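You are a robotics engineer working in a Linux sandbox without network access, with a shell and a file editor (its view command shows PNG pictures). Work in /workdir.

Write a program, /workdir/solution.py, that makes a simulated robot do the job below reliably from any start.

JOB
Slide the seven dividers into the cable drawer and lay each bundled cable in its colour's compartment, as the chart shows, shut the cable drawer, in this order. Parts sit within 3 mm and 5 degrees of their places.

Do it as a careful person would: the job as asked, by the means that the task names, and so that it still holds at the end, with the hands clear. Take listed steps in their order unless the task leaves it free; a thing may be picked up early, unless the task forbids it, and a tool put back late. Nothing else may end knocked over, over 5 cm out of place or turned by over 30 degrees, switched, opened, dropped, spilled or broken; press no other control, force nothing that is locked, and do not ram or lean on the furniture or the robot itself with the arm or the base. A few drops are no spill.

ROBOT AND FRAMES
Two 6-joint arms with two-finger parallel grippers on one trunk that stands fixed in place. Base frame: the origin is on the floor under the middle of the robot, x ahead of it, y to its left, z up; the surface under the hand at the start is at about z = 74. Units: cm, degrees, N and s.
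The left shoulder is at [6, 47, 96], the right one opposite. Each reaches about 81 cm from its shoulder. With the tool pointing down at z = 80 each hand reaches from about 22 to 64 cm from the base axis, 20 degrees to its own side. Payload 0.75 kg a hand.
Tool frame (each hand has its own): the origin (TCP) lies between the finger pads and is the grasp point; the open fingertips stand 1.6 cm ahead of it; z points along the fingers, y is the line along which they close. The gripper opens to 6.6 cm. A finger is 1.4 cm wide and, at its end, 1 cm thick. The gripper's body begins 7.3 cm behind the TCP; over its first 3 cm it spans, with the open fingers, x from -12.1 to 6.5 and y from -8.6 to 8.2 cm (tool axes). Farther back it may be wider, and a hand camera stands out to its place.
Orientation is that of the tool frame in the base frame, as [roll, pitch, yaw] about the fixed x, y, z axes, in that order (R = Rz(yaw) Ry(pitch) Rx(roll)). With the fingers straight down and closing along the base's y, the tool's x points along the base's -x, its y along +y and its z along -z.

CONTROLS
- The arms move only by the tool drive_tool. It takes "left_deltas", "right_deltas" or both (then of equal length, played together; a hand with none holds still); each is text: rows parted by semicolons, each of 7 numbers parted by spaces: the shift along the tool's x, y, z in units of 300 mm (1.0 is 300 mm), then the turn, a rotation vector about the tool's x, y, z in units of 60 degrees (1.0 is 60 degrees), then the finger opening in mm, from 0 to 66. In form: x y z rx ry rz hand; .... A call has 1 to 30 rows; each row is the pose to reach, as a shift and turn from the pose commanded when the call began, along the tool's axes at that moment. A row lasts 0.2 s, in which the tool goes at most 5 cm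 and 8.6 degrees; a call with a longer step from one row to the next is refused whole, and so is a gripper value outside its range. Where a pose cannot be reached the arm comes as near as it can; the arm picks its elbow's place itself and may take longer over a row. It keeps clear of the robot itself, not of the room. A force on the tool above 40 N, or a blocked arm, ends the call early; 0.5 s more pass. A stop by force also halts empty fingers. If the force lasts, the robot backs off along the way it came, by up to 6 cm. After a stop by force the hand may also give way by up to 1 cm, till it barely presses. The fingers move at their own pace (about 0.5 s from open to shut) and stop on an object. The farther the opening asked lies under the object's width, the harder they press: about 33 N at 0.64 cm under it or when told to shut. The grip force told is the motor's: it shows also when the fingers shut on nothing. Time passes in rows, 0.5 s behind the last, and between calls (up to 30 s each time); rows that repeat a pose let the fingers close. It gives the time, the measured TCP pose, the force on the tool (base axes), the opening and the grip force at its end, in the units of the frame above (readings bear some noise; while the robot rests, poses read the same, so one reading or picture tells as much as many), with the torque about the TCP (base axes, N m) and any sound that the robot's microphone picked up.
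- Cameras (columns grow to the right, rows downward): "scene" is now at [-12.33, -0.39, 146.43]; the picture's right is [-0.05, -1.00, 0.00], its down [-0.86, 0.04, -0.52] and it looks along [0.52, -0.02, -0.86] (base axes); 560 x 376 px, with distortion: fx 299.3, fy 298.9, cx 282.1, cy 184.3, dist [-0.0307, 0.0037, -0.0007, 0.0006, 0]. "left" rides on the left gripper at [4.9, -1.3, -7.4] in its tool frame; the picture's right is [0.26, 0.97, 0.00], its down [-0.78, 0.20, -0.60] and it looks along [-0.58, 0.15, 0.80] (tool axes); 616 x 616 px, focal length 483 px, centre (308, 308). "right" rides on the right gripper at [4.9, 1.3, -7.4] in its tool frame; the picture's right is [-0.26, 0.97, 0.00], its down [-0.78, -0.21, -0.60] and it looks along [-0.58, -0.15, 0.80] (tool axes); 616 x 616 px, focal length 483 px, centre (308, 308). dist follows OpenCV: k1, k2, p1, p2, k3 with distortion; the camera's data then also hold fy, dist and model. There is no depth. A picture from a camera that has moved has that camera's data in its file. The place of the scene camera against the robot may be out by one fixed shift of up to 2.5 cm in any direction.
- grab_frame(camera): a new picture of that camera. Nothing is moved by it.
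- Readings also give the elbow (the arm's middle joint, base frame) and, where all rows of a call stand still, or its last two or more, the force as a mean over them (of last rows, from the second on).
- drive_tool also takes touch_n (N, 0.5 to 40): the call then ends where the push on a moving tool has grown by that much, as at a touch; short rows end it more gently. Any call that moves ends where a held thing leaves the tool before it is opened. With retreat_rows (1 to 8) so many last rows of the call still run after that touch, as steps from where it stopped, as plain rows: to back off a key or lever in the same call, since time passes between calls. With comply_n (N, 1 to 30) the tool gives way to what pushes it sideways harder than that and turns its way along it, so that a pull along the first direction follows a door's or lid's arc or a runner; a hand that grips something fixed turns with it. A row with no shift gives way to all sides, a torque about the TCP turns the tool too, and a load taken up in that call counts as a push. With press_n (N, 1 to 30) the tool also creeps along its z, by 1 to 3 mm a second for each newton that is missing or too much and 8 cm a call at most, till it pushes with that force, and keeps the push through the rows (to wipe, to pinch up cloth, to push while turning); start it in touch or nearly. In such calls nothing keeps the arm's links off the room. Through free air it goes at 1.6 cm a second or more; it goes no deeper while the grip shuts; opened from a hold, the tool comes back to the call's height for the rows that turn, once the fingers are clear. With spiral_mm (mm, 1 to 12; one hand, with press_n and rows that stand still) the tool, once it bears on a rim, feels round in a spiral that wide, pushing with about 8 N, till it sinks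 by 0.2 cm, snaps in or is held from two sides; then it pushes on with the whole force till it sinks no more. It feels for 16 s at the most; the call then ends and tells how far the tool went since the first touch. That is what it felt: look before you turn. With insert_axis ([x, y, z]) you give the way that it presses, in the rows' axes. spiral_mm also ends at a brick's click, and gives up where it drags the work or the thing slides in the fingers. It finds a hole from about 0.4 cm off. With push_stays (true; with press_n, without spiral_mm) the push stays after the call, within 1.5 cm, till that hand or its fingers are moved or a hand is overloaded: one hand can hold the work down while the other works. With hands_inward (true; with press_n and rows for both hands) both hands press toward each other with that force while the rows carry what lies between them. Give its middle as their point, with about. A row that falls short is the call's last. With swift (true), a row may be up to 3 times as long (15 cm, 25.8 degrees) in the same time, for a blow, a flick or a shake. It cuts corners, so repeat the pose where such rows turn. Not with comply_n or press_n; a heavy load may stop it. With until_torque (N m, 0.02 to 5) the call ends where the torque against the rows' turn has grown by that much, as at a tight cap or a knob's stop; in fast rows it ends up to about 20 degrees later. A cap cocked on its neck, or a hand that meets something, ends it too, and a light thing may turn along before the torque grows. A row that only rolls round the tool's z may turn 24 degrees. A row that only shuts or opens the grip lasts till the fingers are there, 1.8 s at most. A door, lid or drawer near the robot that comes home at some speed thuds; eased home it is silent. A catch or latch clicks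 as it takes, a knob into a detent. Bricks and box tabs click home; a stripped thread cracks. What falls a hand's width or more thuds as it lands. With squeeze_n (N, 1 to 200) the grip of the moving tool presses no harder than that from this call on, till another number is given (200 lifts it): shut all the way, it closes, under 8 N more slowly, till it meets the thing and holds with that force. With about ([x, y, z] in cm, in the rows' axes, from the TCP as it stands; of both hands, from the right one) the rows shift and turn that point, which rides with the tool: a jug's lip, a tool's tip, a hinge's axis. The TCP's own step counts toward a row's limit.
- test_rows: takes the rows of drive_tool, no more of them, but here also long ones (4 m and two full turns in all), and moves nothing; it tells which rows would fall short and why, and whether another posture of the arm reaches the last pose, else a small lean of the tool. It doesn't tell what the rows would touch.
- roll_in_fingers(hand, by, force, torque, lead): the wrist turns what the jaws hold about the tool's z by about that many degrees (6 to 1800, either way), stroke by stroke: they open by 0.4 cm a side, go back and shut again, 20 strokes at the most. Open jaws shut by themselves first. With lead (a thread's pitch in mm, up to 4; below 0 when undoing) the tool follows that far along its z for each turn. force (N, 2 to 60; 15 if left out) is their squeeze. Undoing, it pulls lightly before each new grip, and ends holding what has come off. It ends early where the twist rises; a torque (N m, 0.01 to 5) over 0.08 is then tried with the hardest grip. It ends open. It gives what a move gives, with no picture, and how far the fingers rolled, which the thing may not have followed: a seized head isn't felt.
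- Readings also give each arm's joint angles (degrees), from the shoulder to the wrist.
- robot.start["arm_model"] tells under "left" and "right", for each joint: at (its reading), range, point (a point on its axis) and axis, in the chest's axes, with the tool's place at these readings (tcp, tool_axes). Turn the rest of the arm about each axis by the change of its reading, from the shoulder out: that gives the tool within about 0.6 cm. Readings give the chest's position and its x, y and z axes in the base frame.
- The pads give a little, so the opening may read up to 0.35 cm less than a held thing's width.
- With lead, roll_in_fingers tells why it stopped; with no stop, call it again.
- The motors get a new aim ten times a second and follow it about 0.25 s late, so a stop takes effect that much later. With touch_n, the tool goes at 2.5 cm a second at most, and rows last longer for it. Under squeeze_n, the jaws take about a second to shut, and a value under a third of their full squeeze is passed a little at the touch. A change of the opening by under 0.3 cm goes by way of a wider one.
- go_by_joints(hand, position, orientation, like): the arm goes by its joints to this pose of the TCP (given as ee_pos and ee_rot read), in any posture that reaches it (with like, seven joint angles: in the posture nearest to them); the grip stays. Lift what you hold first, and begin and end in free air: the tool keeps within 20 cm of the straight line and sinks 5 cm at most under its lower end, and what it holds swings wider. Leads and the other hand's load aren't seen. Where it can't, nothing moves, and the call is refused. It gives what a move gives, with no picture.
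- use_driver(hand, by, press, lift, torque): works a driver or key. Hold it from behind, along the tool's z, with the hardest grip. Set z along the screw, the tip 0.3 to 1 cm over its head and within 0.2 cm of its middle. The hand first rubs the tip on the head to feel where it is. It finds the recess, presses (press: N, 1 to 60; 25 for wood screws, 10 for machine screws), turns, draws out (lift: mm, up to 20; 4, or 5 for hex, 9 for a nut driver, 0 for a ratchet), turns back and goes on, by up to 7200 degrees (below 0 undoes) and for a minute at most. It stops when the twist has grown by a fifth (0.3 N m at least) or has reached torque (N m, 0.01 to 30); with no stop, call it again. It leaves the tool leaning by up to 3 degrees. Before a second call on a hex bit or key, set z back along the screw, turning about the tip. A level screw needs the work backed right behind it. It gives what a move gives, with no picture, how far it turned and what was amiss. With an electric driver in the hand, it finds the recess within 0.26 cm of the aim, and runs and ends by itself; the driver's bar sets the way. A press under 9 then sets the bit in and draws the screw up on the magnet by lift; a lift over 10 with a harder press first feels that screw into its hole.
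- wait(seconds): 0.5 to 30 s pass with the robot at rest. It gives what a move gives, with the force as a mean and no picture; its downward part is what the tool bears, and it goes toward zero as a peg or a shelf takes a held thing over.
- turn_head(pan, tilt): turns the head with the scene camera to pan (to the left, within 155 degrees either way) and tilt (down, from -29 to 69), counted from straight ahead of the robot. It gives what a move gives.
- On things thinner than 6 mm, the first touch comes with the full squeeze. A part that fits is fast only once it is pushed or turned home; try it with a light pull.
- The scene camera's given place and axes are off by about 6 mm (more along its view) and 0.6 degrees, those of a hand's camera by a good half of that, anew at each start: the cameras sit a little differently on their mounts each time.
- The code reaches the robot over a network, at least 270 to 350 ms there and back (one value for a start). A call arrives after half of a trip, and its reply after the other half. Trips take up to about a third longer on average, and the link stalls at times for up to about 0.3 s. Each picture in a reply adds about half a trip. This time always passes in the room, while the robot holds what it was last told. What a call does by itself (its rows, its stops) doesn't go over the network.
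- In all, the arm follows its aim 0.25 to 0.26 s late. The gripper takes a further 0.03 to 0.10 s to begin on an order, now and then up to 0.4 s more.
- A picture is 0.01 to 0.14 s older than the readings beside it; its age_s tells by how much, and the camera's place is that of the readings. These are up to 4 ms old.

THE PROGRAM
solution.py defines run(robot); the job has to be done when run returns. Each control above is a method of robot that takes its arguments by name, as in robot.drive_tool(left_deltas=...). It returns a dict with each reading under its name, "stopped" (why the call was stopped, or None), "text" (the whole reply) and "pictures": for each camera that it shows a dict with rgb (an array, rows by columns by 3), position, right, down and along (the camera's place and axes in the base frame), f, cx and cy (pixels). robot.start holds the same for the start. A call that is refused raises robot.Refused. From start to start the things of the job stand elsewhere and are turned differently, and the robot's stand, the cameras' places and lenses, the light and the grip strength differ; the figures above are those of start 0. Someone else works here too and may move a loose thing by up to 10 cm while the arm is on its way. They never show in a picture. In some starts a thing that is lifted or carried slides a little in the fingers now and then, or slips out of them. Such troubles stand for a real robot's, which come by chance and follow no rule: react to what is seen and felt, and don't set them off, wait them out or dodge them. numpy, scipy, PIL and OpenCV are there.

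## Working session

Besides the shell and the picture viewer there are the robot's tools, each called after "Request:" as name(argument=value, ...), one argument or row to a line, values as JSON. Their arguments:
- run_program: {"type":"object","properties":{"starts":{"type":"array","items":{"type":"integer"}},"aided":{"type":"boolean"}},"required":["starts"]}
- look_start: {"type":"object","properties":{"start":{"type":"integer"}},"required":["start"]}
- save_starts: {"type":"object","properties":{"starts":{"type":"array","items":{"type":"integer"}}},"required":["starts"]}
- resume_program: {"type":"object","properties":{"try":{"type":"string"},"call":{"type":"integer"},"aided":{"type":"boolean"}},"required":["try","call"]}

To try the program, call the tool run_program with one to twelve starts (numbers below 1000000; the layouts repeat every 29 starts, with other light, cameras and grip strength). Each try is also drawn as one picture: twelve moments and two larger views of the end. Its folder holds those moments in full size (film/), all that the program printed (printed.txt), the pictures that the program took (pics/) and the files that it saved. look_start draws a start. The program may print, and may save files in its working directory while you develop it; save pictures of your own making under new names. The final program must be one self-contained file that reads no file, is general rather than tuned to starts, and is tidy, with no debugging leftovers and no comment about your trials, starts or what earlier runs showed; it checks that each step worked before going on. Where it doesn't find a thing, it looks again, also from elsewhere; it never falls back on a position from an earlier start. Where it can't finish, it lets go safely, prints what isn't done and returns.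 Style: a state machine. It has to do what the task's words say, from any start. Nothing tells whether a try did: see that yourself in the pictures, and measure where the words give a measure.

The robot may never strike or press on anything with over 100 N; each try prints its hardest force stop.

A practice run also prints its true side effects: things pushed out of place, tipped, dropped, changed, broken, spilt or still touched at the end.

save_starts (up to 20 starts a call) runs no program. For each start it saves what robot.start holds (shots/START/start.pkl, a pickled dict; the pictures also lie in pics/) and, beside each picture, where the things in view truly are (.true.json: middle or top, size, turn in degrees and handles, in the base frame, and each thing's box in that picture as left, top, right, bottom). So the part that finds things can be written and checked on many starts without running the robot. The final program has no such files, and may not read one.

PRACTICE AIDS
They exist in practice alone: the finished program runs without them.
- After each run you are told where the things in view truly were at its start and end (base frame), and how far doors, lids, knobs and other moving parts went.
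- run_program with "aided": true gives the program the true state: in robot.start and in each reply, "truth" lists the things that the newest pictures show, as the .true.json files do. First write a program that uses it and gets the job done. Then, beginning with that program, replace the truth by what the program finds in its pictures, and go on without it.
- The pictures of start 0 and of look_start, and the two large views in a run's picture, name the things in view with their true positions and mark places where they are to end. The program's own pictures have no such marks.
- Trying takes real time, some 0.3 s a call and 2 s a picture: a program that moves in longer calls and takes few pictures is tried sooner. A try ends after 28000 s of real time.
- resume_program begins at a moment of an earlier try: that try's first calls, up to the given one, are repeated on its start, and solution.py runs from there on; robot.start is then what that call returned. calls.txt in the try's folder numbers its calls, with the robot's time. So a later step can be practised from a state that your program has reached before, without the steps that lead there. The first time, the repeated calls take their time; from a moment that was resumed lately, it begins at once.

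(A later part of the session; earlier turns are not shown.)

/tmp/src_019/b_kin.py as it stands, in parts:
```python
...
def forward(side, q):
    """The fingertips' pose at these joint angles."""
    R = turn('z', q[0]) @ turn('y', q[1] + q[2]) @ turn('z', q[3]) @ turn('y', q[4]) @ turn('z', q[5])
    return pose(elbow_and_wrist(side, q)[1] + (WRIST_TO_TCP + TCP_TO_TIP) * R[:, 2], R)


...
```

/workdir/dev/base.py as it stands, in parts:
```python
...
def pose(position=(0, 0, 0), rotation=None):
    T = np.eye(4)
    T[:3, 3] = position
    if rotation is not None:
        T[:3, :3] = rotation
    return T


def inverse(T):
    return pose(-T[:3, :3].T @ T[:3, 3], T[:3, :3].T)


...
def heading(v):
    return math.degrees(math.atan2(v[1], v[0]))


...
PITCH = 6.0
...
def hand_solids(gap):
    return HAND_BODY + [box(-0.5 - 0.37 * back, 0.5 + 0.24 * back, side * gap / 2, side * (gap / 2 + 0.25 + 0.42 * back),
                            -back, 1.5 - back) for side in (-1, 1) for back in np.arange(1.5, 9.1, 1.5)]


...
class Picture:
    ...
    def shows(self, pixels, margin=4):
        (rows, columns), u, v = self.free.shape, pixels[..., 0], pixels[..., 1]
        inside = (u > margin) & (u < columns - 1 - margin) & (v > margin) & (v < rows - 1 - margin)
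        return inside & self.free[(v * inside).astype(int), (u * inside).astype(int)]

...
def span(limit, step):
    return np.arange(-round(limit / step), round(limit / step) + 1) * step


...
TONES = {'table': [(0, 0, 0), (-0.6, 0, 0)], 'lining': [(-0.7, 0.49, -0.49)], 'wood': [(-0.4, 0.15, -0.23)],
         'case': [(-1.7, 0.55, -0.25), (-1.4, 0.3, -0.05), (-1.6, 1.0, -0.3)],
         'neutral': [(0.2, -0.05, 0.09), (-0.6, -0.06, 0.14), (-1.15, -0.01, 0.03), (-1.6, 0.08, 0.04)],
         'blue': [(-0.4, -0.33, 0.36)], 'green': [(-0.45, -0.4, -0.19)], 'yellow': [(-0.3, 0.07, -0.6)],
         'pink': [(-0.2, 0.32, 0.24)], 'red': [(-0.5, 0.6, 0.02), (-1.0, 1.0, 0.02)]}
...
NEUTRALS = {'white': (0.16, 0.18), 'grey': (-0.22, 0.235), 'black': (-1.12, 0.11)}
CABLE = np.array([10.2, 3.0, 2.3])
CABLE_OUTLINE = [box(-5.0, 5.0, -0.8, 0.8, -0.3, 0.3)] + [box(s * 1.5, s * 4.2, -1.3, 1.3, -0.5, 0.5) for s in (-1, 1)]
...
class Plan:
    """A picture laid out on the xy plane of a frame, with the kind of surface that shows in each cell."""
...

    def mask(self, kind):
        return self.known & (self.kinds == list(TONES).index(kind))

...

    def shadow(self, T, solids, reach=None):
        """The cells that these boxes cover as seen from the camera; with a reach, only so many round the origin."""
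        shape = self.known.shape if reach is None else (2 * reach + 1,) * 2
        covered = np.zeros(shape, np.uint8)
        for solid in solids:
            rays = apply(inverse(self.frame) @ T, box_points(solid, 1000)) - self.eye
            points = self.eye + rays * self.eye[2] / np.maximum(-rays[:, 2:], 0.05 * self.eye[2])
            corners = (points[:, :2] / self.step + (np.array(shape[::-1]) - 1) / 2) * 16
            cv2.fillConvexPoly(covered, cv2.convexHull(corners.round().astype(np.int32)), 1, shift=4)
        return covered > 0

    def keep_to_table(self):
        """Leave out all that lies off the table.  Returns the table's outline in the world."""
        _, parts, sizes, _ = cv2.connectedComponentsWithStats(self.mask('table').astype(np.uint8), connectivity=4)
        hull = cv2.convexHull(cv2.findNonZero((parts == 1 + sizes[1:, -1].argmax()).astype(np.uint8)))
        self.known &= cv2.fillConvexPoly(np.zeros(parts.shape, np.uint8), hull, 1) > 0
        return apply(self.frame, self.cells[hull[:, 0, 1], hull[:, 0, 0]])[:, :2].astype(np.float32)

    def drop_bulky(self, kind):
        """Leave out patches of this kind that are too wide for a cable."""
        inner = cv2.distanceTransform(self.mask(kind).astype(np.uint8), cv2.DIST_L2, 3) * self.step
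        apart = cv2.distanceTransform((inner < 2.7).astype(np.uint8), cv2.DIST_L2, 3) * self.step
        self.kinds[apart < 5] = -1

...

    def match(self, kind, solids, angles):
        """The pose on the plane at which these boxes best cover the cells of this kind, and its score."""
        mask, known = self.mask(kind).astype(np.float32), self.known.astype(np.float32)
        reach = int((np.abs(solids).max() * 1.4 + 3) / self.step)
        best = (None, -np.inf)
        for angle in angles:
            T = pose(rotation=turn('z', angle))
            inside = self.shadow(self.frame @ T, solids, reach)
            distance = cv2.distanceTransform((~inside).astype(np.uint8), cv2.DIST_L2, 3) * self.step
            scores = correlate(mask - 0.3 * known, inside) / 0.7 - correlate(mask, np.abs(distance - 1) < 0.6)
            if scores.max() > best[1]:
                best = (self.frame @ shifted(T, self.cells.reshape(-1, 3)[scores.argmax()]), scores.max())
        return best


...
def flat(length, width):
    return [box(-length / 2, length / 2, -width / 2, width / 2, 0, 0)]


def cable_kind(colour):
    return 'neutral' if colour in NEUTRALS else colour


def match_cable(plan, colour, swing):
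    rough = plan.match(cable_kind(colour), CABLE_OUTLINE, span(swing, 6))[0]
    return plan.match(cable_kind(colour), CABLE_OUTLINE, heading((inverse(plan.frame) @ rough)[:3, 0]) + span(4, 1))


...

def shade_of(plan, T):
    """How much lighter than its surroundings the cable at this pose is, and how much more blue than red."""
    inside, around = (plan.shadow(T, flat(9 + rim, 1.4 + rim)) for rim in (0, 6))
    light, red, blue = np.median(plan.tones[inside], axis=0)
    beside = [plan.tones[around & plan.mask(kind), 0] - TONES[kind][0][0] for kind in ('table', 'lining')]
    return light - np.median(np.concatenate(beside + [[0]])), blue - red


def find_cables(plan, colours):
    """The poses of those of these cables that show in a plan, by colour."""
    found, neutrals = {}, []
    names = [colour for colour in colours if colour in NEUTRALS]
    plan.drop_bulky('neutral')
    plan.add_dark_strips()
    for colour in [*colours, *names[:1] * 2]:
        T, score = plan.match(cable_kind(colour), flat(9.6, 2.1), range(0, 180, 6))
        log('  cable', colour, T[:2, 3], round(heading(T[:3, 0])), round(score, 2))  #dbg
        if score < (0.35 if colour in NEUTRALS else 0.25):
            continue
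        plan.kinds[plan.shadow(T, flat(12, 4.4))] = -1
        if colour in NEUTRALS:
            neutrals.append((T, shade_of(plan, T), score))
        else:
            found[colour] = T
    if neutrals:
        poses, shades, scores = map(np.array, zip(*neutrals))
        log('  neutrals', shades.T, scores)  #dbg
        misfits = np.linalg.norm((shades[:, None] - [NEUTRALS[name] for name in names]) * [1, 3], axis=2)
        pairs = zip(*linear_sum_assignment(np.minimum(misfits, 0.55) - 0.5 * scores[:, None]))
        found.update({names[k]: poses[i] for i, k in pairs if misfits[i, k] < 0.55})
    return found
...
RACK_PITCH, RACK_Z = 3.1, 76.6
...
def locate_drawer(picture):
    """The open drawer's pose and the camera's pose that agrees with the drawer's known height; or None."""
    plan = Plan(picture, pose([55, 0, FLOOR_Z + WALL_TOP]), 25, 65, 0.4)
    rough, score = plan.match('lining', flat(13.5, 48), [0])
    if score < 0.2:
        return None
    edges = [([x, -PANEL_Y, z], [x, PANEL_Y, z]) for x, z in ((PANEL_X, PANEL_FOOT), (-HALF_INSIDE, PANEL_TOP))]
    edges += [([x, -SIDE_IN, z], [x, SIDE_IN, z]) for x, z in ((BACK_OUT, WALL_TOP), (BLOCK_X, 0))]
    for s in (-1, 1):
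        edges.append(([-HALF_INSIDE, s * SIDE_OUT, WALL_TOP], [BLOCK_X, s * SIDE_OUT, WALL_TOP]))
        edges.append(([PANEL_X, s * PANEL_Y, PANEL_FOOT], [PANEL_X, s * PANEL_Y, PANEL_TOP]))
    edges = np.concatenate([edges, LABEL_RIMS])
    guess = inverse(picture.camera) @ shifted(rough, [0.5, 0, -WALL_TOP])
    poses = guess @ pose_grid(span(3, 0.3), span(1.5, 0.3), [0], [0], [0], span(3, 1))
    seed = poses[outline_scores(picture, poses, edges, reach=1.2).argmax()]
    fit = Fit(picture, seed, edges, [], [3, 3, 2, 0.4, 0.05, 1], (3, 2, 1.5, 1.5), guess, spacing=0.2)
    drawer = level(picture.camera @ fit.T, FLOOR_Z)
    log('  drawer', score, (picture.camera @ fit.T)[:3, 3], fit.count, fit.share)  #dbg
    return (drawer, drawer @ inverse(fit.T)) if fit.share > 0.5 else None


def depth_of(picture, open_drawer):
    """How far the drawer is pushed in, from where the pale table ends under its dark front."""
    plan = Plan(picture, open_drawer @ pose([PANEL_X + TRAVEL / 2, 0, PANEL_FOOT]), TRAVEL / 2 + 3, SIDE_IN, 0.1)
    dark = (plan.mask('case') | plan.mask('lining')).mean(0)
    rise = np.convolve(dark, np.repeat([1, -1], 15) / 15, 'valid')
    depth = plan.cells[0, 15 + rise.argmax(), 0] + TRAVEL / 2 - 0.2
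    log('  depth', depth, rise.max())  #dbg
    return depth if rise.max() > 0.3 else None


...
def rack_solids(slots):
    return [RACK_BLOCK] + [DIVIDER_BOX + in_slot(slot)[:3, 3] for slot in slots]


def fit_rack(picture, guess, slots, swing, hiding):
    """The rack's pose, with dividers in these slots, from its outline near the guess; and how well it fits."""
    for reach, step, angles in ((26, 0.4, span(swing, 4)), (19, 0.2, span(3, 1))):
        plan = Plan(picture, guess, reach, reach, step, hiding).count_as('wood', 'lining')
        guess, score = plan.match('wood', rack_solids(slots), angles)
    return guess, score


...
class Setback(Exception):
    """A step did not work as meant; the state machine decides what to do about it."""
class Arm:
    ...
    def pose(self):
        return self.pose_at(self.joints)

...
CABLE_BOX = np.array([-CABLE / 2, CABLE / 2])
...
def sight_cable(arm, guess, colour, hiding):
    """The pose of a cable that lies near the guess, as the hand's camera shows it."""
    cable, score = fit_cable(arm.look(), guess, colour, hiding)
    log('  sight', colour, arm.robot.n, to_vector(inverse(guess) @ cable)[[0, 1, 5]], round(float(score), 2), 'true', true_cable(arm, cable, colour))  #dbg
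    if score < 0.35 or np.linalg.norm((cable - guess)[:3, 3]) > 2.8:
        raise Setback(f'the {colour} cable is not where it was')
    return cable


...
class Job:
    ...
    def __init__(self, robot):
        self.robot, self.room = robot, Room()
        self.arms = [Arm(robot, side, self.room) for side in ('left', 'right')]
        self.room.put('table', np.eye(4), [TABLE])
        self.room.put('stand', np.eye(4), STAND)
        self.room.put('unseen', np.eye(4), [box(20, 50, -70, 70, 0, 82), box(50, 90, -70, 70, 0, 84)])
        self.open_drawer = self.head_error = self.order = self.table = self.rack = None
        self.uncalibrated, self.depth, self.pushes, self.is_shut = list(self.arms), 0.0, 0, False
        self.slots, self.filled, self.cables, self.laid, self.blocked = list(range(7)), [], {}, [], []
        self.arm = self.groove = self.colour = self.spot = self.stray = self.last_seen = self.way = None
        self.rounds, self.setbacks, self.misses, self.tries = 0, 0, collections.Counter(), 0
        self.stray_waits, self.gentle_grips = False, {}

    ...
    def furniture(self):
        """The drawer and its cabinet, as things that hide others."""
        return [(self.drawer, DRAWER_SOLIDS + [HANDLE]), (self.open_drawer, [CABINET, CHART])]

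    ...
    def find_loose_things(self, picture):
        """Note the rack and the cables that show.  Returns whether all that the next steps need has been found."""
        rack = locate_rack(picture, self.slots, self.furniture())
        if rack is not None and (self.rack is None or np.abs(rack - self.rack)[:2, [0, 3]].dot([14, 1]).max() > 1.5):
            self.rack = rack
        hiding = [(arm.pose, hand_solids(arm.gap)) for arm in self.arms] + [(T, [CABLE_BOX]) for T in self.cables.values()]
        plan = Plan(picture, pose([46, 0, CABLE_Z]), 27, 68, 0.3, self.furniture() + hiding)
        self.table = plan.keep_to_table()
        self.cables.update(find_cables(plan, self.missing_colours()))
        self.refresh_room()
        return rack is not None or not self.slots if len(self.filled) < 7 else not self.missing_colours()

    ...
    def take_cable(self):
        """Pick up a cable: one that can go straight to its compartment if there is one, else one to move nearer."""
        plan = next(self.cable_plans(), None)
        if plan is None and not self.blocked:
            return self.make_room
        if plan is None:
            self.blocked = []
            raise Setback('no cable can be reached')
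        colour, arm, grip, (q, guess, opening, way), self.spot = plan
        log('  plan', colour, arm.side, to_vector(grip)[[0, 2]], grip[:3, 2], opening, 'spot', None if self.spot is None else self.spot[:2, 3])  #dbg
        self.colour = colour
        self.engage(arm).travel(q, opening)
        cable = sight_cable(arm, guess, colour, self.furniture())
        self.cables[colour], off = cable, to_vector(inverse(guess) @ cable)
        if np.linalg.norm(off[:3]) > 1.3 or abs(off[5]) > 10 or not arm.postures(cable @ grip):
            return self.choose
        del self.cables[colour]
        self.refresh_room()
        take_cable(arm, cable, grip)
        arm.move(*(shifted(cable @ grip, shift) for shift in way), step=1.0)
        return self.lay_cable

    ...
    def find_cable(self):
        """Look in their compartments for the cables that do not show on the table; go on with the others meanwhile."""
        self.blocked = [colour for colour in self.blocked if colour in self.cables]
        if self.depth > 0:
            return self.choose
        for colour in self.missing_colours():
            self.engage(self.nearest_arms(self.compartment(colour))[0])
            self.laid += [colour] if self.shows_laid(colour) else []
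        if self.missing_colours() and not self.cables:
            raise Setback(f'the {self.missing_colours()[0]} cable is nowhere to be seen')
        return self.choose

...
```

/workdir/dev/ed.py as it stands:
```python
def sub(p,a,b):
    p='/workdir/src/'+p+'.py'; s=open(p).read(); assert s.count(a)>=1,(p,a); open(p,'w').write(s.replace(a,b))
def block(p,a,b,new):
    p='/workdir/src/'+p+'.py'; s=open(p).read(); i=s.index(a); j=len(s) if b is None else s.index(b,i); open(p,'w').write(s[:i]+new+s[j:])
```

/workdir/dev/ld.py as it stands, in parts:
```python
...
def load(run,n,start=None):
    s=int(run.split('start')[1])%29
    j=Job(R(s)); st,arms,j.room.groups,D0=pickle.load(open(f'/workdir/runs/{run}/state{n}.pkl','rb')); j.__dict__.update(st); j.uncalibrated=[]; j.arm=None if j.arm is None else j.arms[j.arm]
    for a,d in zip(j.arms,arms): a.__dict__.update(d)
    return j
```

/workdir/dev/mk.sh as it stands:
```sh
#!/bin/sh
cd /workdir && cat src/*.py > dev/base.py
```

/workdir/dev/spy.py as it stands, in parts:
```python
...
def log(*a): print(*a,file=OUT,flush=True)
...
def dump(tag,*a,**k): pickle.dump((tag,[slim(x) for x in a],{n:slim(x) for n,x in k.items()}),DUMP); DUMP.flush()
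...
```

View /workdir/dev/v.png

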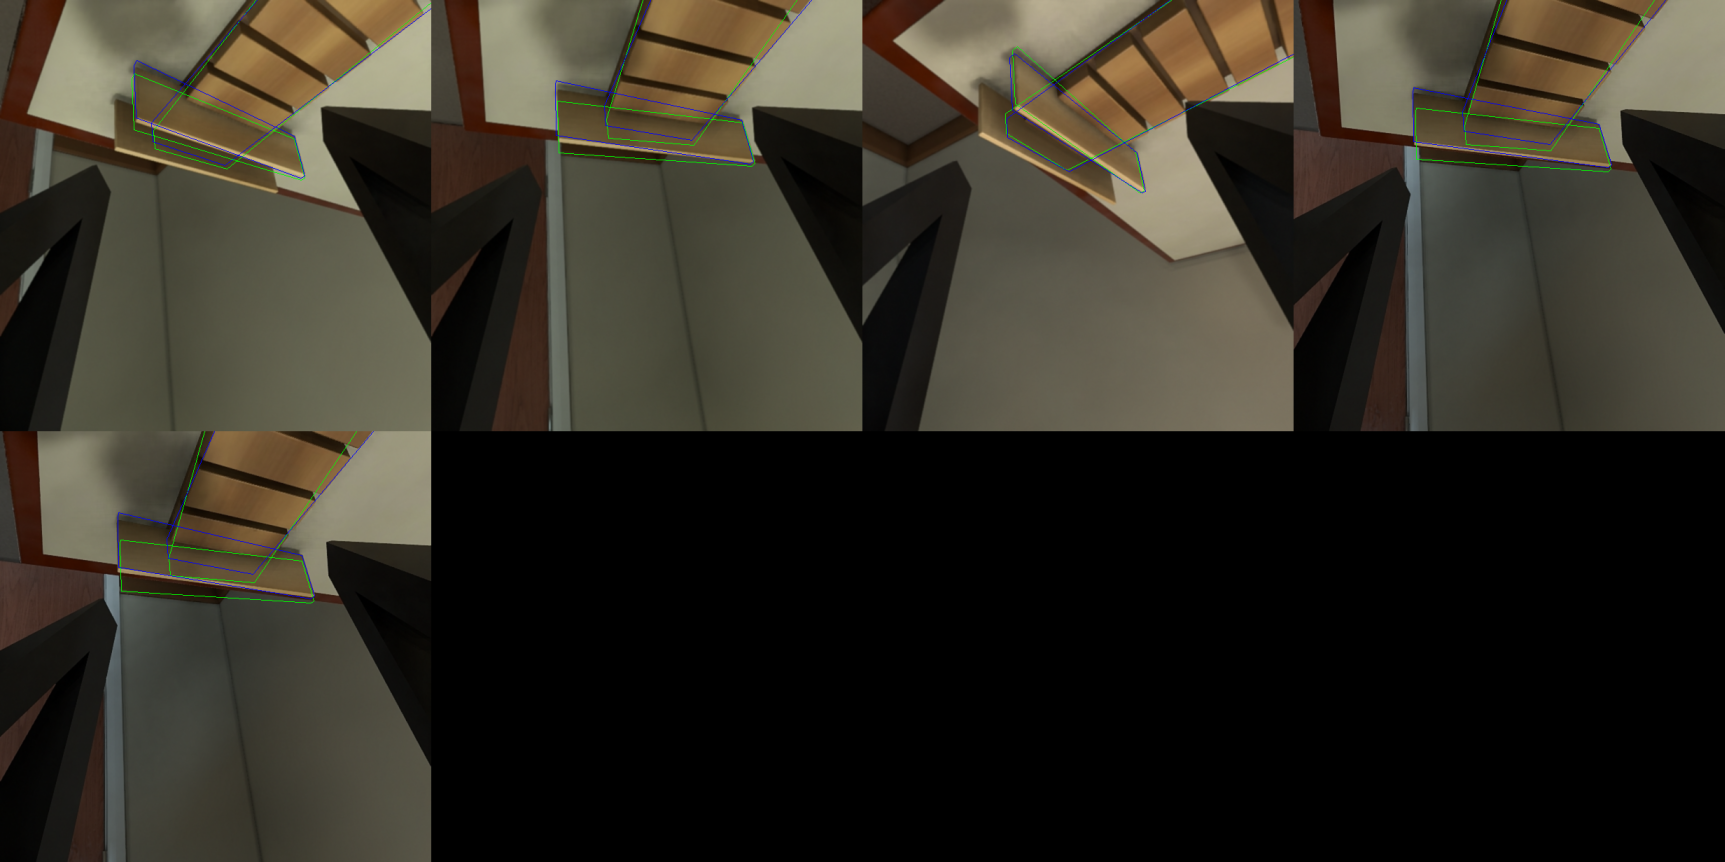

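```bash
cd /workdir; python3 - <<'E'
import sys; sys.path.insert(0,'dev')
from ed import *
block('f_z_colour','    def mask(self, kind):','    def shadow(self, T','''    def mask(self, *kinds):
        return self.known & np.isin(self.kinds, [list(TONES).index(kind) for kind in kinds])

''')
sub('f_z_colour','''    def match(self, kind, solids, angles):
        """The pose on the plane at which these boxes best cover the cells of this kind, and its score."""
        mask, known = self.mask(kind).astype''','''    def match(self, kinds, solids, angles):
        """The pose on the plane at which these boxes best cover the cells of these kinds, and its score."""
        mask, known = self.mask(*kinds).astype''')
block('f_z_colour','def match_cable(','def shade_of(','''def match_cable(plan, kinds, swing):
    rough = plan.match(kinds, CABLE_OUTLINE, span(swing, 6))[0]
    return plan.match(kinds, CABLE_OUTLINE, heading((inverse(plan.frame) @ rough)[:3, 0]) + span(4, 1))


def fit_cable(picture, guess, colour, hiding):
    """The pose of a cable that lies on the table near the guess, and how well it shows."""
    plan = Plan(picture, guess, CABLE[0] / 2 + 3.5, CABLE[1] / 2 + 5.5, 0.1, hiding)
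    plan.drop_bulky(cable_kind(colour))
    return match_cable(plan, [cable_kind(colour)], 24)


def fit_laid_cable(picture, place, colour, hiding):
    """The same in a compartment, whose lining may give a pale cable the table's tone."""
    plan = Plan(picture, place, CABLE[0] / 2 + 2.5, PITCH / 2 + 1.5, 0.1, hiding)
    return match_cable(plan, ['neutral', 'table'] if colour in NEUTRALS else [colour], 18)


''')
sub('f_z_colour',"plan.match(cable_kind(colour), flat(9.6","plan.match([cable_kind(colour)], flat(9.6")
sub('f_zz_scene',"plan.match('lining', flat","plan.match(['lining'], flat")
sub('f_zz_scene',"(plan.mask('case') | plan.mask('lining')).mean(0)","plan.mask('case', 'lining').mean(0)")
block('f_zz_scene','def fit_rack(',None,'''def fit_rack(picture, guess, slots, swing, hiding, kinds=('wood',)):
    """The rack's pose, with dividers in these slots, from its outline near the guess; and how well it fits."""
    for reach, step, angles in ((26, 0.4, span(swing, 4)), (19, 0.2, span(3, 1))):
        guess, score = Plan(picture, guess, reach, reach, step, hiding).match(kinds, rack_solids(slots), angles)
    return guess, score


def locate_rack(picture, slots, hiding):
    """The pose of the rack, which has dividers in these slots; or None.  From afar its shaded gaps look like lining."""
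    plan, kinds = Plan(picture, pose([45, 0, RACK_Z]), 25, 70, 0.6, hiding), ('wood', 'lining')
    plan.keep_to_table()
    rough = plan.match(kinds, rack_solids(slots), span(60, 10))[0]
    rack, score = fit_rack(picture, rough, slots, 16, hiding, kinds)
    log('  rack', rack[:2, 3], heading(rack[:3, 0]), score)  #dbg
    return rack if score > 0.45 else None

''')
sub('j_job',"self.stray_waits, self.gentle_grips = False, {}","self.stray_waits, self.gentle_grips, self.false_cables = False, {}, []")
sub('j_job',"""        hiding = [(arm.pose, hand_solids(arm.gap)) for arm in self.arms] + [(T, [CABLE_BOX]) for T in self.cables.values()]
""","""        hiding = [(arm.pose, hand_solids(arm.gap)) for arm in self.arms]
        hiding += [(T, [CABLE_BOX]) for T in (*self.cables.values(), *self.false_cables)]
""")
sub('j_job',"""        cable = sight_cable(arm, guess, colour, self.furniture())
""","""        cable = sight_cable(arm, guess, colour, self.furniture())
        if cable is None:
            self.false_cables += [guess] if self.misses[colour] % 2 else []
            raise Setback(f'the {colour} cable is not where it was')
""")
sub('j_job',"""        self.blocked = [colour for colour in self.blocked if colour in self.cables]
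        if self.depth > 0:""","""        self.blocked, self.false_cables = [colour for colour in self.blocked if colour in self.cables], []
        if self.depth > 0:""")
sub('i_cables','as the hand\'s camera shows it."""','as the hand\'s camera shows it; or None."""')
sub('i_cables',"""    if score < 0.35 or np.linalg.norm((cable - guess)[:3, 3]) > 2.8:
        raise Setback(f'the {colour} cable is not where it was')
    return cable
""","""    return cable if score > 0.35 and np.linalg.norm((cable - guess)[:3, 3]) < 2.8 else None
""")
E
grep -n "\.match(" src/*.py | cut -c1-150; sh dev/mk.sh; cat dev/lg.sh; for r in 031_start130 031_start131 031_start138; do echo == $r; grep -n SETBACK runs/$r/log.txt | head -6; done
```

```text
src/f_z_colour.py:132:    rough = plan.match(kinds, CABLE_OUTLINE, span(swing, 6))[0]
src/f_z_colour.py:133:    return plan.match(kinds, CABLE_OUTLINE, heading((inverse(plan.frame) @ rough)[:3, 0]) + span(4, 1))
src/f_z_colour.py:164:        T, score = plan.match([cable_kind(colour)], flat(9.6, 2.1), range(0, 180, 6))
src/f_zz_scene.py:10:    rough, score = plan.match(['lining'], flat(13.5, 48), [0])
src/f_zz_scene.py:66:        guess, score = Plan(picture, guess, reach, reach, step, hiding).match(kinds, rack_solids(slots), angles)
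src/f_zz_scene.py:74:    rough = plan.match(kinds, rack_solids(slots), span(60, 10))[0]
#!/bin/sh
# lg.sh run from to : condensed log
grep -v -E "^  (cable|neutrals|depth|chart|drawer|calibrated|track)|^  rack \[|^(choose|calibrate|survey|recover|leave_divider|lift_divider|carry_divider) |^    seat" /workdir/runs/$1/log.txt | sed -E 's/ +/ /g; s/\[ /[/g; s/ \]/]/g; s/array//g; s/drive_tool 0\] //; s/\(the readings.*//; s/; the commanded.*//' | cut -c1-${4:-170} | sed -n "$2,$3p"
== 031_start130
336:SETBACK take_cable the right arm was held up on its way 317
350:SETBACK take_cable the right arm was held up on its way 324
366:SETBACK take_cable the fingers missed the cable 335
392:SETBACK take_cable the fingers missed the cable 360
== 031_start131
169:SETBACK hand_over the left arm cannot get there 171
304:SETBACK take_cable the white cable is not where it was 295
338:SETBACK take_cable the white cable is not where it was 309
441:SETBACK take_cable the white cable is not where it was 389
524:SETBACK take_cable the white cable is not where it was 465
552:SETBACK take_cable the white cable is not where it was 479
== 031_start138
218:SETBACK take_divider no divider is where it was expected 200
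```

```bash
cd /workdir; sed -n '326,412p' runs/031_start130/log.txt | grep -v -E "^  (cable|neutrals|depth|chart|drawer)" | cut -c1-220; echo; sed -n '158,176p' runs/031_start131/log.txt | cut -c1-200; echo;  sed -n '210,222p' runs/031_start138/log.txt | cut -c1-200
```

```text
   lowered [ 0.42  0.25  1.    0.5  -0.6  -0.26] 1.86
   opened 2.57 2.56
check_cable 312 649.7
  track [ 0.04  0.06  0.07 -0.2  -0.1   0.05] 199 0.99
  CABLE blue right [ 0.1  0.4 -2. ] 0.48 true None
choose 314 651.5
take_cable 314 651.5
  plan pink right [ 0.   -0.43] [ 0.34  0.   -0.94] 4.8 spot None
   travel off [  49.47   69.     24.01   18.71  101.28 -122.51] [  49.8    66.24   29.42   19.17   98.11 -123.8 ]
   travel off [  49.71   69.23   23.7    19.17  101.   -122.55] [  49.8    66.24   29.42   19.17   98.11 -123.8 ]
SETBACK take_cable the right arm was held up on its way 317
recover 317 667.2
survey 319 670.1
  rack [ 35.4 -37.6] 2.0 0.8265457
choose 322 678.0
take_cable 322 678.0
  plan pink right [ 0.   -0.43] [ 0.34  0.   -0.94] 4.8 spot None
   travel off [  50.04   68.24   23.77   18.94  101.01 -122.81] [  49.8    66.24   29.42   19.17   98.11 -123.8 ]
   travel off [  49.51   68.25   23.31   19.25  101.   -122.82] [  49.8    66.24   29.42   19.17   98.11 -123.8 ]
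SETBACK take_cable the right arm was held up on its way 324
recover 324 688.7
   !! 326 drive_tool .0]
survey 327 692.5
  rack [ 35.4 -37.6] 2.0 0.8283652
choose 330 700.3
take_cable 330 700.3
  plan pink right [ 0.   -0.41] [ 0.44  0.   -0.9 ] 4.8 spot None
  sight pink 332 [0.4 0.  0. ] 0.66 true None
   hand [-0.94  0.7  -1.7  -1.92 -0.61  0.84]
   gap 0.0
SETBACK take_cable the fingers missed the cable 335
recover 335 716.8
survey 338 721.7
  rack [ 35.4 -37.6] 2.0 0.8298814
choose 341 728.5
take_cable 341 728.5
  plan green left [ 0.   -0.45] [ 0.26  0.   -0.97] 4.8 spot [32.52 -4.  ]
  sight green 343 [ 0.5 -0.  -3. ] 0.86 true None
   hand [ 0.08 -0.46 -0.04  0.69  0.24 -0.35]
   gap 1.94
lay_cable 347 745.4
    route 1.8 2 22 [4.31 2.79]
  drop [0.  0.  0.2]
   lowered [ 0.53 -0.29  0.74 -0.64 -0.97  0.05] 1.94
   opened 2.64 2.6399999999999997
choose 354 764.4
take_cable 354 764.4
  plan green right [ 0.   -0.43] [ 0.34  0.   -0.94] 3.7 spot None
  sight green 357 [ 0.4 -0.8 -9. ] 0.76 true None
   hand [-0.54  0.53 -1.28 -1.43 -0.74  0.56]
   gap 0.0
SETBACK take_cable the fingers missed the cable 360
recover 360 782.8
survey 363 788.0
  rack [ 35.4 -37.6] 2.0 0.82745546
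choose 366 794.4
take_cable 366 794.4
  plan green right [ 0.   -0.43] [ 0.34  0.   -0.94] 3.7 spot None
  sight green 368 [ 0.1 -0.2 -3. ] 0.69 true None
   hand [-0.21 -0.26 -0.8   1.01  0.37 -0.05]
   gap 1.86
lay_cable 372 813.4
    route 1.8 1 29 [2.99 0.91]
  track [ 0.07  0.08  0.06 -0.08 -0.14  0.04] 42 1.0
  track [ 0.07  0.08  0.06 -0.09 -0.14  0.04] 42 1.0
  track [ 0.07  0.08  0.06 -0.08 -0.14  0.04] 42 1.0
  drop [0.  0.  0.4]

  rack 4 [ 0.   0.2 -1. ] 0.83 true None
  take 160 [-0.03 -0.01 -0.03 -0.73 -0.3   1.64] 440 0.99 true None
   hand [ 0.    0.07  0.01 -0.02 -0.07 -0.48]
   gap 0.28 0.4 True
lift_divider 163 353.6
carry_divider 164 355.9
     held [-0.11  0.03 -0.26  0.45 -0.19  0.02] 155 1.0
hand_over 165 355.9
  pass right [34.17  0.   90.  ] [-90. -20. -30.] [ 39.69  29.75 113.99 -54.94 -58.38 -74.88]
     held [ 0.03  0.04 -0.23  0.23 -2.08 -0.38] 135 0.89
  take 171 [-0.03  0.5  -0.17  1.26  1.01 -1.07] 451 0.95 true None
SETBACK hand_over the left arm cannot get there 171
recover 171 375.6
survey 173 379.6
  depth -0.2 0.8566037735849056
  rack [ 37.16 -17.52] 26.0 0.8793699
  cable white [39.7  0.6] 12 0.94
  cable grey [32.8 14.1] 6 0.91
  cable black [28.  63.6] 138 0.79

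check_divider 193 426.2
  track [-0.06  0.03 -0.03 -0.1   0.1  -0.09] 175 0.88
    seat 6 [ -7.43 -17.93  -0.12] [  7.46 -18.     0.07] 283 0.93
  DIVIDER 6 right [-0.12  0.07] true None
choose 195 429.1
take_divider 195 429.1
  rack 6 [-0.4 -1.2  5. ] 0.51 true None
  take 200 [-0.09  0.69 -0.01  0.89 -0.08 -2.1 ] 156 0.39 true None
SETBACK take_divider no divider is where it was expected 200
recover 200 442.5
survey 203 449.6
  depth 0.20000000000000034 0.6866526904262754
  rack [ 34.8 -40.4] 0.0 0.84292203
```

```bash
cd /workdir; cat src/h_dividers.py | sed -n 1,175p
```

```text
# ------------------------------------------------------------------ handling dividers

def face_grip(from_end, lean, depth):
    """A hand's pose on a divider's faces: over its top edge, leaning back over its near end."""
    return pose([from_end - DIVIDER[0] / 2, 0, DIVIDER[2] / 2 - depth], attitude(0, lean))


def cross_grips(divider):
    """Poses of the hand astride a divider that lies or leans, with the fingertips just above its lower edge."""
    along = divider[:3, 0]
    aside = np.cross([0, 0, 1], along) / np.hypot(*along[:2])
    level_frame = pose(rotation=divider[:3, :3].T @ np.c_[along, aside, np.cross(along, aside)])
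    height = 0.5 - abs(level_frame[2, 2]) * DIVIDER[2] / 2
    places = itertools.product((8, 0, 20, 32), (-3, -1.5, -5.3, 0)) if abs(level_frame[2, 2]) < 0.8 else ()
    return [level_frame @ pose([x, 0, height], attitude(0, lean)) for lean, x in places]


FITTING_GRIPS = (face_grip(5.0, 40, 1.2), face_grip(4.7, 45, 0.85), face_grip(5.6, 36, 1.2))
REACHING_GRIPS = (face_grip(3.8, 49, 0.85), face_grip(3.0, 54, 0.85))
PLAIN_GRIPS = [face_grip(3.5, lean, depth) for depth in (1.2, 0.7) for lean in (28, 18, 38, 8)]
DIVIDER_FEET = np.array([[-1, 0, -1], [1, 0, -1]]) * DIVIDER / 2
STAND_OFF = pose([0, 0, -2.3])
STRAIGHT_UP = np.array([[0, 0, 1.4], [0, 0, 5]])
END_FOR_END = pose(rotation=turn('z', 180))
FLIPS = [np.eye(4)] + [pose(rotation=turn(axis, 180)) for axis in 'zxy']

WIDE_SEARCH = pose_grid(span(1.2, 0.3), span(1.2, 0.3), span(1.2, 0.3), [0], span(3, 3), span(3, 3))
CLOSE_SEARCH = pose_grid([0], span(0.7, 0.05), span(0.2, 0.2), span(2, 2), [0], span(2, 1))
HELD_SEARCH = pose_grid(span(0.5, 0.1), [0], span(0.5, 0.1), span(1.5, 0.75), span(6, 1.5), [0])
ROLLED_SEARCH = pose_grid(span(0.8, 0.4), [0], span(1.2, 0.2), span(32, 4), span(9, 3), [0])
SLIPPED_SEARCH = pose_grid(span(1.6, 0.2), [0], span(1.6, 0.2), span(1.5, 1.5), span(26, 2), [0])


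def width_in(grip):
    """How wide a divider is between the fingers of this grip."""
    return np.abs(grip[:3, 1]) @ DIVIDER


def opening_for(grip):
    return width_in(grip) + 1.4


def in_groove(groove, x=0.0, z=0.0):
    """A divider's pose in the drawer's frame, with its far end a trifle low."""
    return pose([x, groove_y(groove), z + DIVIDER[2] / 2], turn('y', 0.6))


def deepest(groove, held):
    """How near to the floor a divider that is held so gets before the hand meets the drawer's front."""
    front = Room()
    front.put('front', np.eye(4), [FRONT_PANEL, HANDLE])
    hand = apply(inverse(held), hand_points(DIVIDER[1]))
    return next((z for z in np.arange(0, 1.6, 0.1) if front.clearance(apply(in_groove(groove, 0, z), hand)) > -0.2), 1.6)


def fitting_posture(arm, drawer, groove, held, elbow):
    """The posture above a groove from which the arm, its elbow bent this much, can lower a divider into it; or None."""
    places = ((-1.2, 7.2), (0.2, 6.1), (0, deepest(groove, held)))
    goals = [drawer @ in_groove(groove, x, z) @ inverse(held) for x, z in places]
    return arm.posture_for(goals, -0.3, elbow, gap=DIVIDER[1], load=NOTHING, ignore=('dividers',))


def suits_fitting(held):
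    """Whether a divider that is held so leaves the camera a good view of its groove."""
    hand = inverse(held)
    return any(abs(hand[0, 3] - grip[0, 3]) < 1.0 and abs(hand[2, 3] - 0.95) < 0.75 and
               np.linalg.norm(to_vector(held @ grip)[3:]) < 8 for grip in FITTING_GRIPS + REACHING_GRIPS)


def crowded(arm, divider, grip, ignore=()):
    """Whether something else stands between the open fingers of this grip."""
    jaw = np.linspace([0, -0.5, 0], [0, 0.5, 0], 20) * opening_for(grip) - [0, 0, 1]
    return arm.room.clearance(apply(divider @ grip, jaw), ('stray', 'given', *COLOURS, *ignore)) < 0


def taking_posture(arm, divider, grip, way=(), ignore=()):
    """The posture from which the arm can look at a divider, take it with this grip and go this way with it; or None."""
    goals = [divider @ grip @ STAND_OFF, divider @ grip, *(shifted(divider @ grip, shift) for shift in way)]
    if crowded(arm, divider, grip, ['rack']):
        return None
    return arm.posture_for(goals, 0.2, gap=opening_for(grip), load=NOTHING, ignore=ignore)


def side_view(arm, divider):
    """A posture from which the hand's camera sees a divider's face: its left one, or the upper one if it is tilted."""
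    side = -1 if divider[2, 1] < -0.2 else 1
    return arm.viewpoint(apply(divider, [-1, 0, 0]), [divider[:3, :3] @ attitude(-11 * arm.sign - side * swing, lean)
                                                       for lean in (30, 20, 10) for swing in (35, 25, 50, 65)])


def sight_divider(arm, guess, search, spread):
    divider, fit = fit_divider(arm.look(), guess, search, spread)
    log('  take', arm.robot.n, to_vector(inverse(guess) @ divider), fit.count, round(fit.share, 2), 'true', true_offset(arm, divider))  #dbg
    if fit.count < 100 or fit.share < 0.5:
        raise Setback('no divider is where it was expected')
    return divider


def pinch(arm, divider, grip):
    """Line up on a divider by sight and close on its faces.  Returns its pose in the hand."""
    arm.settle(divider @ grip @ STAND_OFF, 0.45, 2)
    divider = sight_divider(arm, divider, CLOSE_SEARCH, [0.05, 1, 0.1, 1, 0.2, 1.5])
    arm.move(divider @ grip @ STAND_OFF, divider @ grip, step=0.6)
    arm.settle(divider @ grip, 0.2, 2)
    log('   hand', to_vector(inverse(divider @ grip) @ arm.pose))  #dbg
    arm.grip(SHUT)
    return from_vector(to_vector(inverse(arm.pose) @ divider @ grip) * [1, 0, 1, 0, 1, 0]) @ inverse(grip)


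def straddle(arm, divider, grip):
    """Feel for what a divider lies on and close on its edges, which may tip it up.  Returns its pose in the hand."""
    arm.move(divider @ grip, step=0.6, touching=True)
    arm.move(shifted(divider @ grip, [0, 0, -1.1]), step=0.2, touching=True)
    log('   hand', to_vector(inverse(divider @ grip) @ arm.pose), arm.force)  #dbg
    arm.move(arm.pose, touching=True)
    arm.grip(SHUT)
    held = pose(to_vector(inverse(arm.pose) @ divider @ grip)[:3] * [1, 0, 1]) @ inverse(grip)
    if arm.gap < width_in(grip) - 0.6:
        slope = np.degrees(np.arccos([abs(grip[2, 1]), max(arm.gap - 0.3, 0) / DIVIDER[2]]))
        rise = np.diff(np.sin(np.radians(slope)))[0] * DIVIDER[2] / 2
        tipping = np.sign(divider[2, 1] * divider[2, 2]) * (slope[1] - slope[0])
        held = pose(rise * arm.pose[2, :3]) @ held @ pose(rotation=turn('x', -tipping))
    return held


def keep_higher(arm, held):
    """Slide up along two dividers that stand face to face in the fingers, and close on the one that stands higher."""
    divider = arm.pose @ held
    arm.grip(arm.gap + 0.6)
    arm.move(shifted(arm.pose, [0, 0, RACK_Z + DIVIDER[2] / 2 + 0.3 - arm.pose[2, 3]]), step=0.3, touching=True)
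    arm.grip(SHUT)
    return inverse(arm.pose) @ divider


def take_divider(arm, divider, grip, q):
    """From this posture, take hold of a divider whose place is known fairly well."""
    arm.travel(q, opening_for(grip))
    by_edges = width_in(grip) > 1
    held = (straddle if by_edges else pinch)(arm, divider, grip)
    log('   gap', arm.gap, width_in(grip), crowded(arm, divider, grip))  #dbg
    if by_edges and 0.5 < arm.gap < 1:
        held = keep_higher(arm, held)
        log('   higher', arm.gap)  #dbg
    if not (0.1 < arm.gap < 0.5 or (by_edges and 1.5 < arm.gap < DIVIDER[2] + 0.4 and not crowded(arm, divider, grip))):
        raise Setback('the fingers missed the divider')
    arm.hold(held, DIVIDER_BOX)


def see_held_divider(arm, picture, hiding=()):
    """Note where the divider now sits in the hand, as the picture shows it.  Returns whether it shows."""
    hand = inverse(arm.held)
    picture.mask_fingers(arm.mount, arm.gap, (-arm.sign,) if arm.gap < 1 else (-1, 1))
    for T, solids in hiding:
        picture.mask(T, solids)
    searches = [(HELD_SEARCH, hand, 1.5, 0.6), (SLIPPED_SEARCH, hand, 1.5, 0.72)]
    if arm.gap > 1:
        searches.insert(0, (ROLLED_SEARCH, pose([hand[0, 3], 0, 0], turn('x', heading(hand[1:3, 1]))), 6, 0.6))
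    for search, about, roll, least in searches:
        divider, fit = fit_divider(picture, arm.pose @ arm.held, search, [1, 0.05, 1, roll, 3, 0.4], about)
        log('     held', to_vector(inverse(arm.pose) @ divider @ hand), fit.count, round(fit.share, 2))  #dbg
        if fit.count > 60 and fit.share > least:
            arm.hold(inverse(arm.pose) @ divider, DIVIDER_BOX)
            return True
    return False


def handovers(giver, taker, grip, x):
    """Ways to pass the divider on, easiest first: (giver's pose, the divider's pose as the taker faces it)."""
    options = []
    for giving in (flip @ inverse(giver.held) for flip in FLIPS):
        between = Room()
        between.put('hand', giving, hand_solids(giver.gap + 1.5))
        room = between.clearance(apply(grip, hand_points(opening_for(grip))))
        for ahead, z, swing, roll, pitch in itertools.product((0, 4), (86, 90, 94), *[(0, 30, 60, 90)] * 2, (0, 20, -20)):
            place = pose([x + ahead, 0, z], turn('z', -taker.sign * swing) @ turn('y', pitch) @ turn('x', -taker.sign * roll))
```

```bash
cd /workdir; cat src/b_kin.py | head -30; cat > dev/t_g.py <<'E'
import sys; sys.path.insert(0,'/workdir/dev')
from fake import *
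def follows(run):
    f=open(f'/workdir/runs/{run}/dump.pkl','rb')
    while True:
        try: t,a,k=pickle.load(f)
        except EOFError: return
        if t=='follow': yield a
A=[]
for r in sorted(glob.glob('runs/03*')):
    for side,path,start,end,sense,bias,touching,finished,aim in follows(r[5:]):
        e=end-path[-1]
        if finished and not touching: A.append([path[-1][2],*np.abs(e[:3]),np.linalg.norm((forward(side,end)-forward(side,path[-1]))[:3,3])])
        if finished and not touching and np.abs(e[:3]).max()>1.8: print(r[5:],side,len(path),path[-1][:3],'e',e[:3],'aim-goal',(aim[0]-path[-1])[:3],'xyz',(forward(side,end)-forward(side,path[-1]))[:3,3])
A=np.array(A)
for lo,hi in ((0,30),(30,35),(35,42),(42,55),(55,80),(80,180)):
    m=(A[:,0]>lo)&(A[:,0]<=hi); print(lo,m.sum(),np.percentile(A[m,1:],[50,95],axis=0).ravel())
E
python3 dev/t_g.py | head -50
```

```text
# ------------------------------------------------------------------ kinematics

UPPER_ARM, FOREARM, WRIST_TO_TCP, TCP_TO_TIP = 30.59, 30.0, 19.97, 1.6
ELBOW_OFFSET = 11.23
SHOULDERS = {'left': np.array([6.0, 47.0, 96.0]), 'right': np.array([6.0, -47.0, 96.0])}
JOINT_SIGNS = {'left': np.array([-1, 1, 1, -1, 1, -1]), 'right': np.ones(6)}
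JOINT_LOW = np.array([-172, -100, 14, -172, -102, -172])
JOINT_HIGH = np.array([172, 68.5, 175, 172, 123, 172])


def elbow_and_wrist(side, q):
    waist = turn('z', q[0])
    elbow = SHOULDERS[side] + UPPER_ARM * waist @ turn('y', q[1] + ELBOW_OFFSET)[:, 2]
    return elbow, elbow + FOREARM * waist @ turn('y', q[1] + q[2])[:, 2]


def forward(side, q):
    """The fingertips' pose at these joint angles."""
    R = turn('z', q[0]) @ turn('y', q[1] + q[2]) @ turn('z', q[3]) @ turn('y', q[4]) @ turn('z', q[5])
    return pose(elbow_and_wrist(side, q)[1] + (WRIST_TO_TCP + TCP_TO_TIP) * R[:, 2], R)


def postures(side, T):
    """The joint angles that give this pose, one set for each way of bending the wrist; none if it is too far."""
    w = T[:3, 3] - (WRIST_TO_TCP + TCP_TO_TIP) * T[:3, 2] - SHOULDERS[side]
    d = np.linalg.norm(w)
    if not 5 < d < UPPER_ARM + FOREARM:
        return []
    slope = np.degrees(np.arccos(w[2] / d))
    upper = slope - np.degrees(np.arccos((UPPER_ARM ** 2 + d * d - FOREARM ** 2) / (2 * UPPER_ARM * d)))
030_start107 left 23 [-52.97  65.13  32.43] e [-0.02  1.99 -0.51] aim-goal [-0.02 -0.09  0.43] xyz [-0.18  0.24 -2.  ]
030_start87 right 18 [46.15 63.53 30.75] e [ 0.12  1.15 -2.25] aim-goal [-0.1   0.11  0.59] xyz [0.08 0.19 0.  ]
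030_start91 right 13 [49.41 64.43 36.8 ] e [-0.05  0.74 -1.97] aim-goal [-0.06 -0.41 -0.35] xyz [0.15 0.08 0.23]
030_start91 right 4 [50.47 56.21 38.21] e [ 0.1  -0.72  1.88] aim-goal [-0.03 -1.96  0.01] xyz [-0.33 -0.2  -0.32]
031_start118 left 17 [ -6.95 -37.24 123.46] e [ 1.82 -0.83  0.21] aim-goal [ 0.15 -0.66 -0.01] xyz [-0.02  0.18  0.13]
031_start122 right 8 [57.9  58.79 38.43] e [ 0.12  0.64 -2.44] aim-goal [-0.01 -0.27 -0.24] xyz [0.15 0.48 0.74]
031_start123 left 28 [-49.83  61.06  38.24] e [-0.22  0.6  -1.8 ] aim-goal [-0.25  0.09  0.43] xyz [-0.   -0.27  0.35]
031_start126 left 4 [-53.91  59.69  28.55] e [-0.2   0.82 -1.94] aim-goal [-0.32 -1.68  0.34] xyz [ 0.01 -0.27  0.21]
031_start126 right 13 [42.23 58.39 38.62] e [-0.4   0.97 -2.08] aim-goal [ 0.12  0.23 -0.23] xyz [ 0.36 -0.07  0.08]
031_start130 right 33 [49.8  66.24 29.42] e [-0.34  2.75 -5.41] aim-goal [-0.15 -0.83  1.29] xyz [ 0.54 -0.21 -0.07]
031_start130 right 2 [49.8  66.24 29.42] e [-0.1   2.99 -5.72] aim-goal [ 0.05 -2.67  1.29] xyz [ 0.31  0.14 -0.13]
031_start130 right 27 [49.8  66.24 29.42] e [ 0.24  2.   -5.65] aim-goal [ 0.11 -1.19 -0.12] xyz [0.26 0.45 0.76]
031_start130 right 2 [49.8  66.24 29.42] e [-0.29  2.01 -6.11] aim-goal [-0.35 -2.67  0.93] xyz [0.71 0.37 0.99]
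031_start130 right 27 [  2.17 -32.45 120.74] e [-2.51 -3.38  2.19] aim-goal [-0.18 -1.61  1.29] xyz [-1.05 -0.14 -0.06]
031_start130 right 24 [68.67 44.66 74.22] e [ 0.3  -2.5   0.01] aim-goal [-0.04 -1.47  0.24] xyz [0.29 0.6  2.46]
031_start130 right 9 [66.61 48.94 72.62] e [ 0.41 -2.34  0.13] aim-goal [ 0.18 -1.12  0.24] xyz [0.12 0.77 2.22]
031_start130 right 22 [  2.17 -32.45 120.74] e [-1.98 -2.84  1.76] aim-goal [-0.07 -1.25  0.93] xyz [-0.8   0.05 -0.  ]
031_start130 right 21 [63.06 35.34 89.96] e [ 0.26 -2.79  1.26] aim-goal [-0.22 -0.68  0.16] xyz [-0.01  0.24  1.84]
031_start130 right 8 [61.43 40.78 87.11] e [ 0.62 -1.81 -0.08] aim-goal [ 0.29 -0.34 -0.2 ] xyz [0.   0.91 1.63]
031_start130 right 20 [  2.17 -32.45 120.74] e [-2.12 -2.62  1.08] aim-goal [-0.07 -0.89  0.57] xyz [-0.71  0.05  0.29]
031_start130 right 28 [46.05 53.7  54.33] e [-0.35 -2.03  0.86] aim-goal [-0.37 -0.06 -0.15] xyz [0.46 0.23 1.42]
031_start130 right 18 [  2.17 -32.45 120.74] e [-1.69 -1.96  0.91] aim-goal [0.07 0.19 0.03] xyz [-0.64 -0.01  0.17]
031_start130 right 31 [  2.17 -32.45 120.74] e [-3.03 -0.65 -0.2 ] aim-goal [-0.3   1.06 -0.29] xyz [-0.27 -0.38  0.35]
031_start132 left 7 [-43.26  37.65  52.84] e [-0.4   0.31 -2.07] aim-goal [-0.21 -1.64 -0.37] xyz [ 0.03 -0.4   0.83]
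031_start132 left 24 [ -0.59 -37.4  123.46] e [ 2.46 -0.27 -0.13] aim-goal [ 0.11 -0.13 -0.06] xyz [0.13 0.32 0.12]
031_start132 left 15 [-38.35  46.04  62.82] e [ 0.17 -1.14  1.87] aim-goal [ 0.14 -1.61  0.75] xyz [-0.42  0.38  0.08]
031_start132 left 22 [ -0.59 -37.4  123.46] e [ 1.94 -0.35  1.4 ] aim-goal [ 0.57 -0.16  0.81] xyz [-0.31  0.06 -0.65]
0 11 [0.19 0.66 1.5  0.44 0.35 2.87 5.91 1.14]
30 24 [0.11 0.41 0.99 0.3  0.51 1.39 1.7  1.35]
35 62 [0.12 0.41 0.65 0.35 0.34 0.93 1.88 0.89]
42 191 [0.11 0.17 0.38 0.28 0.38 0.71 1.15 0.64]
55 628 [0.12 0.15 0.24 0.26 0.41 0.56 0.79 0.63]
80 2345 [0.15 0.14 0.2  0.26 0.94 0.61 0.72 0.55]
```

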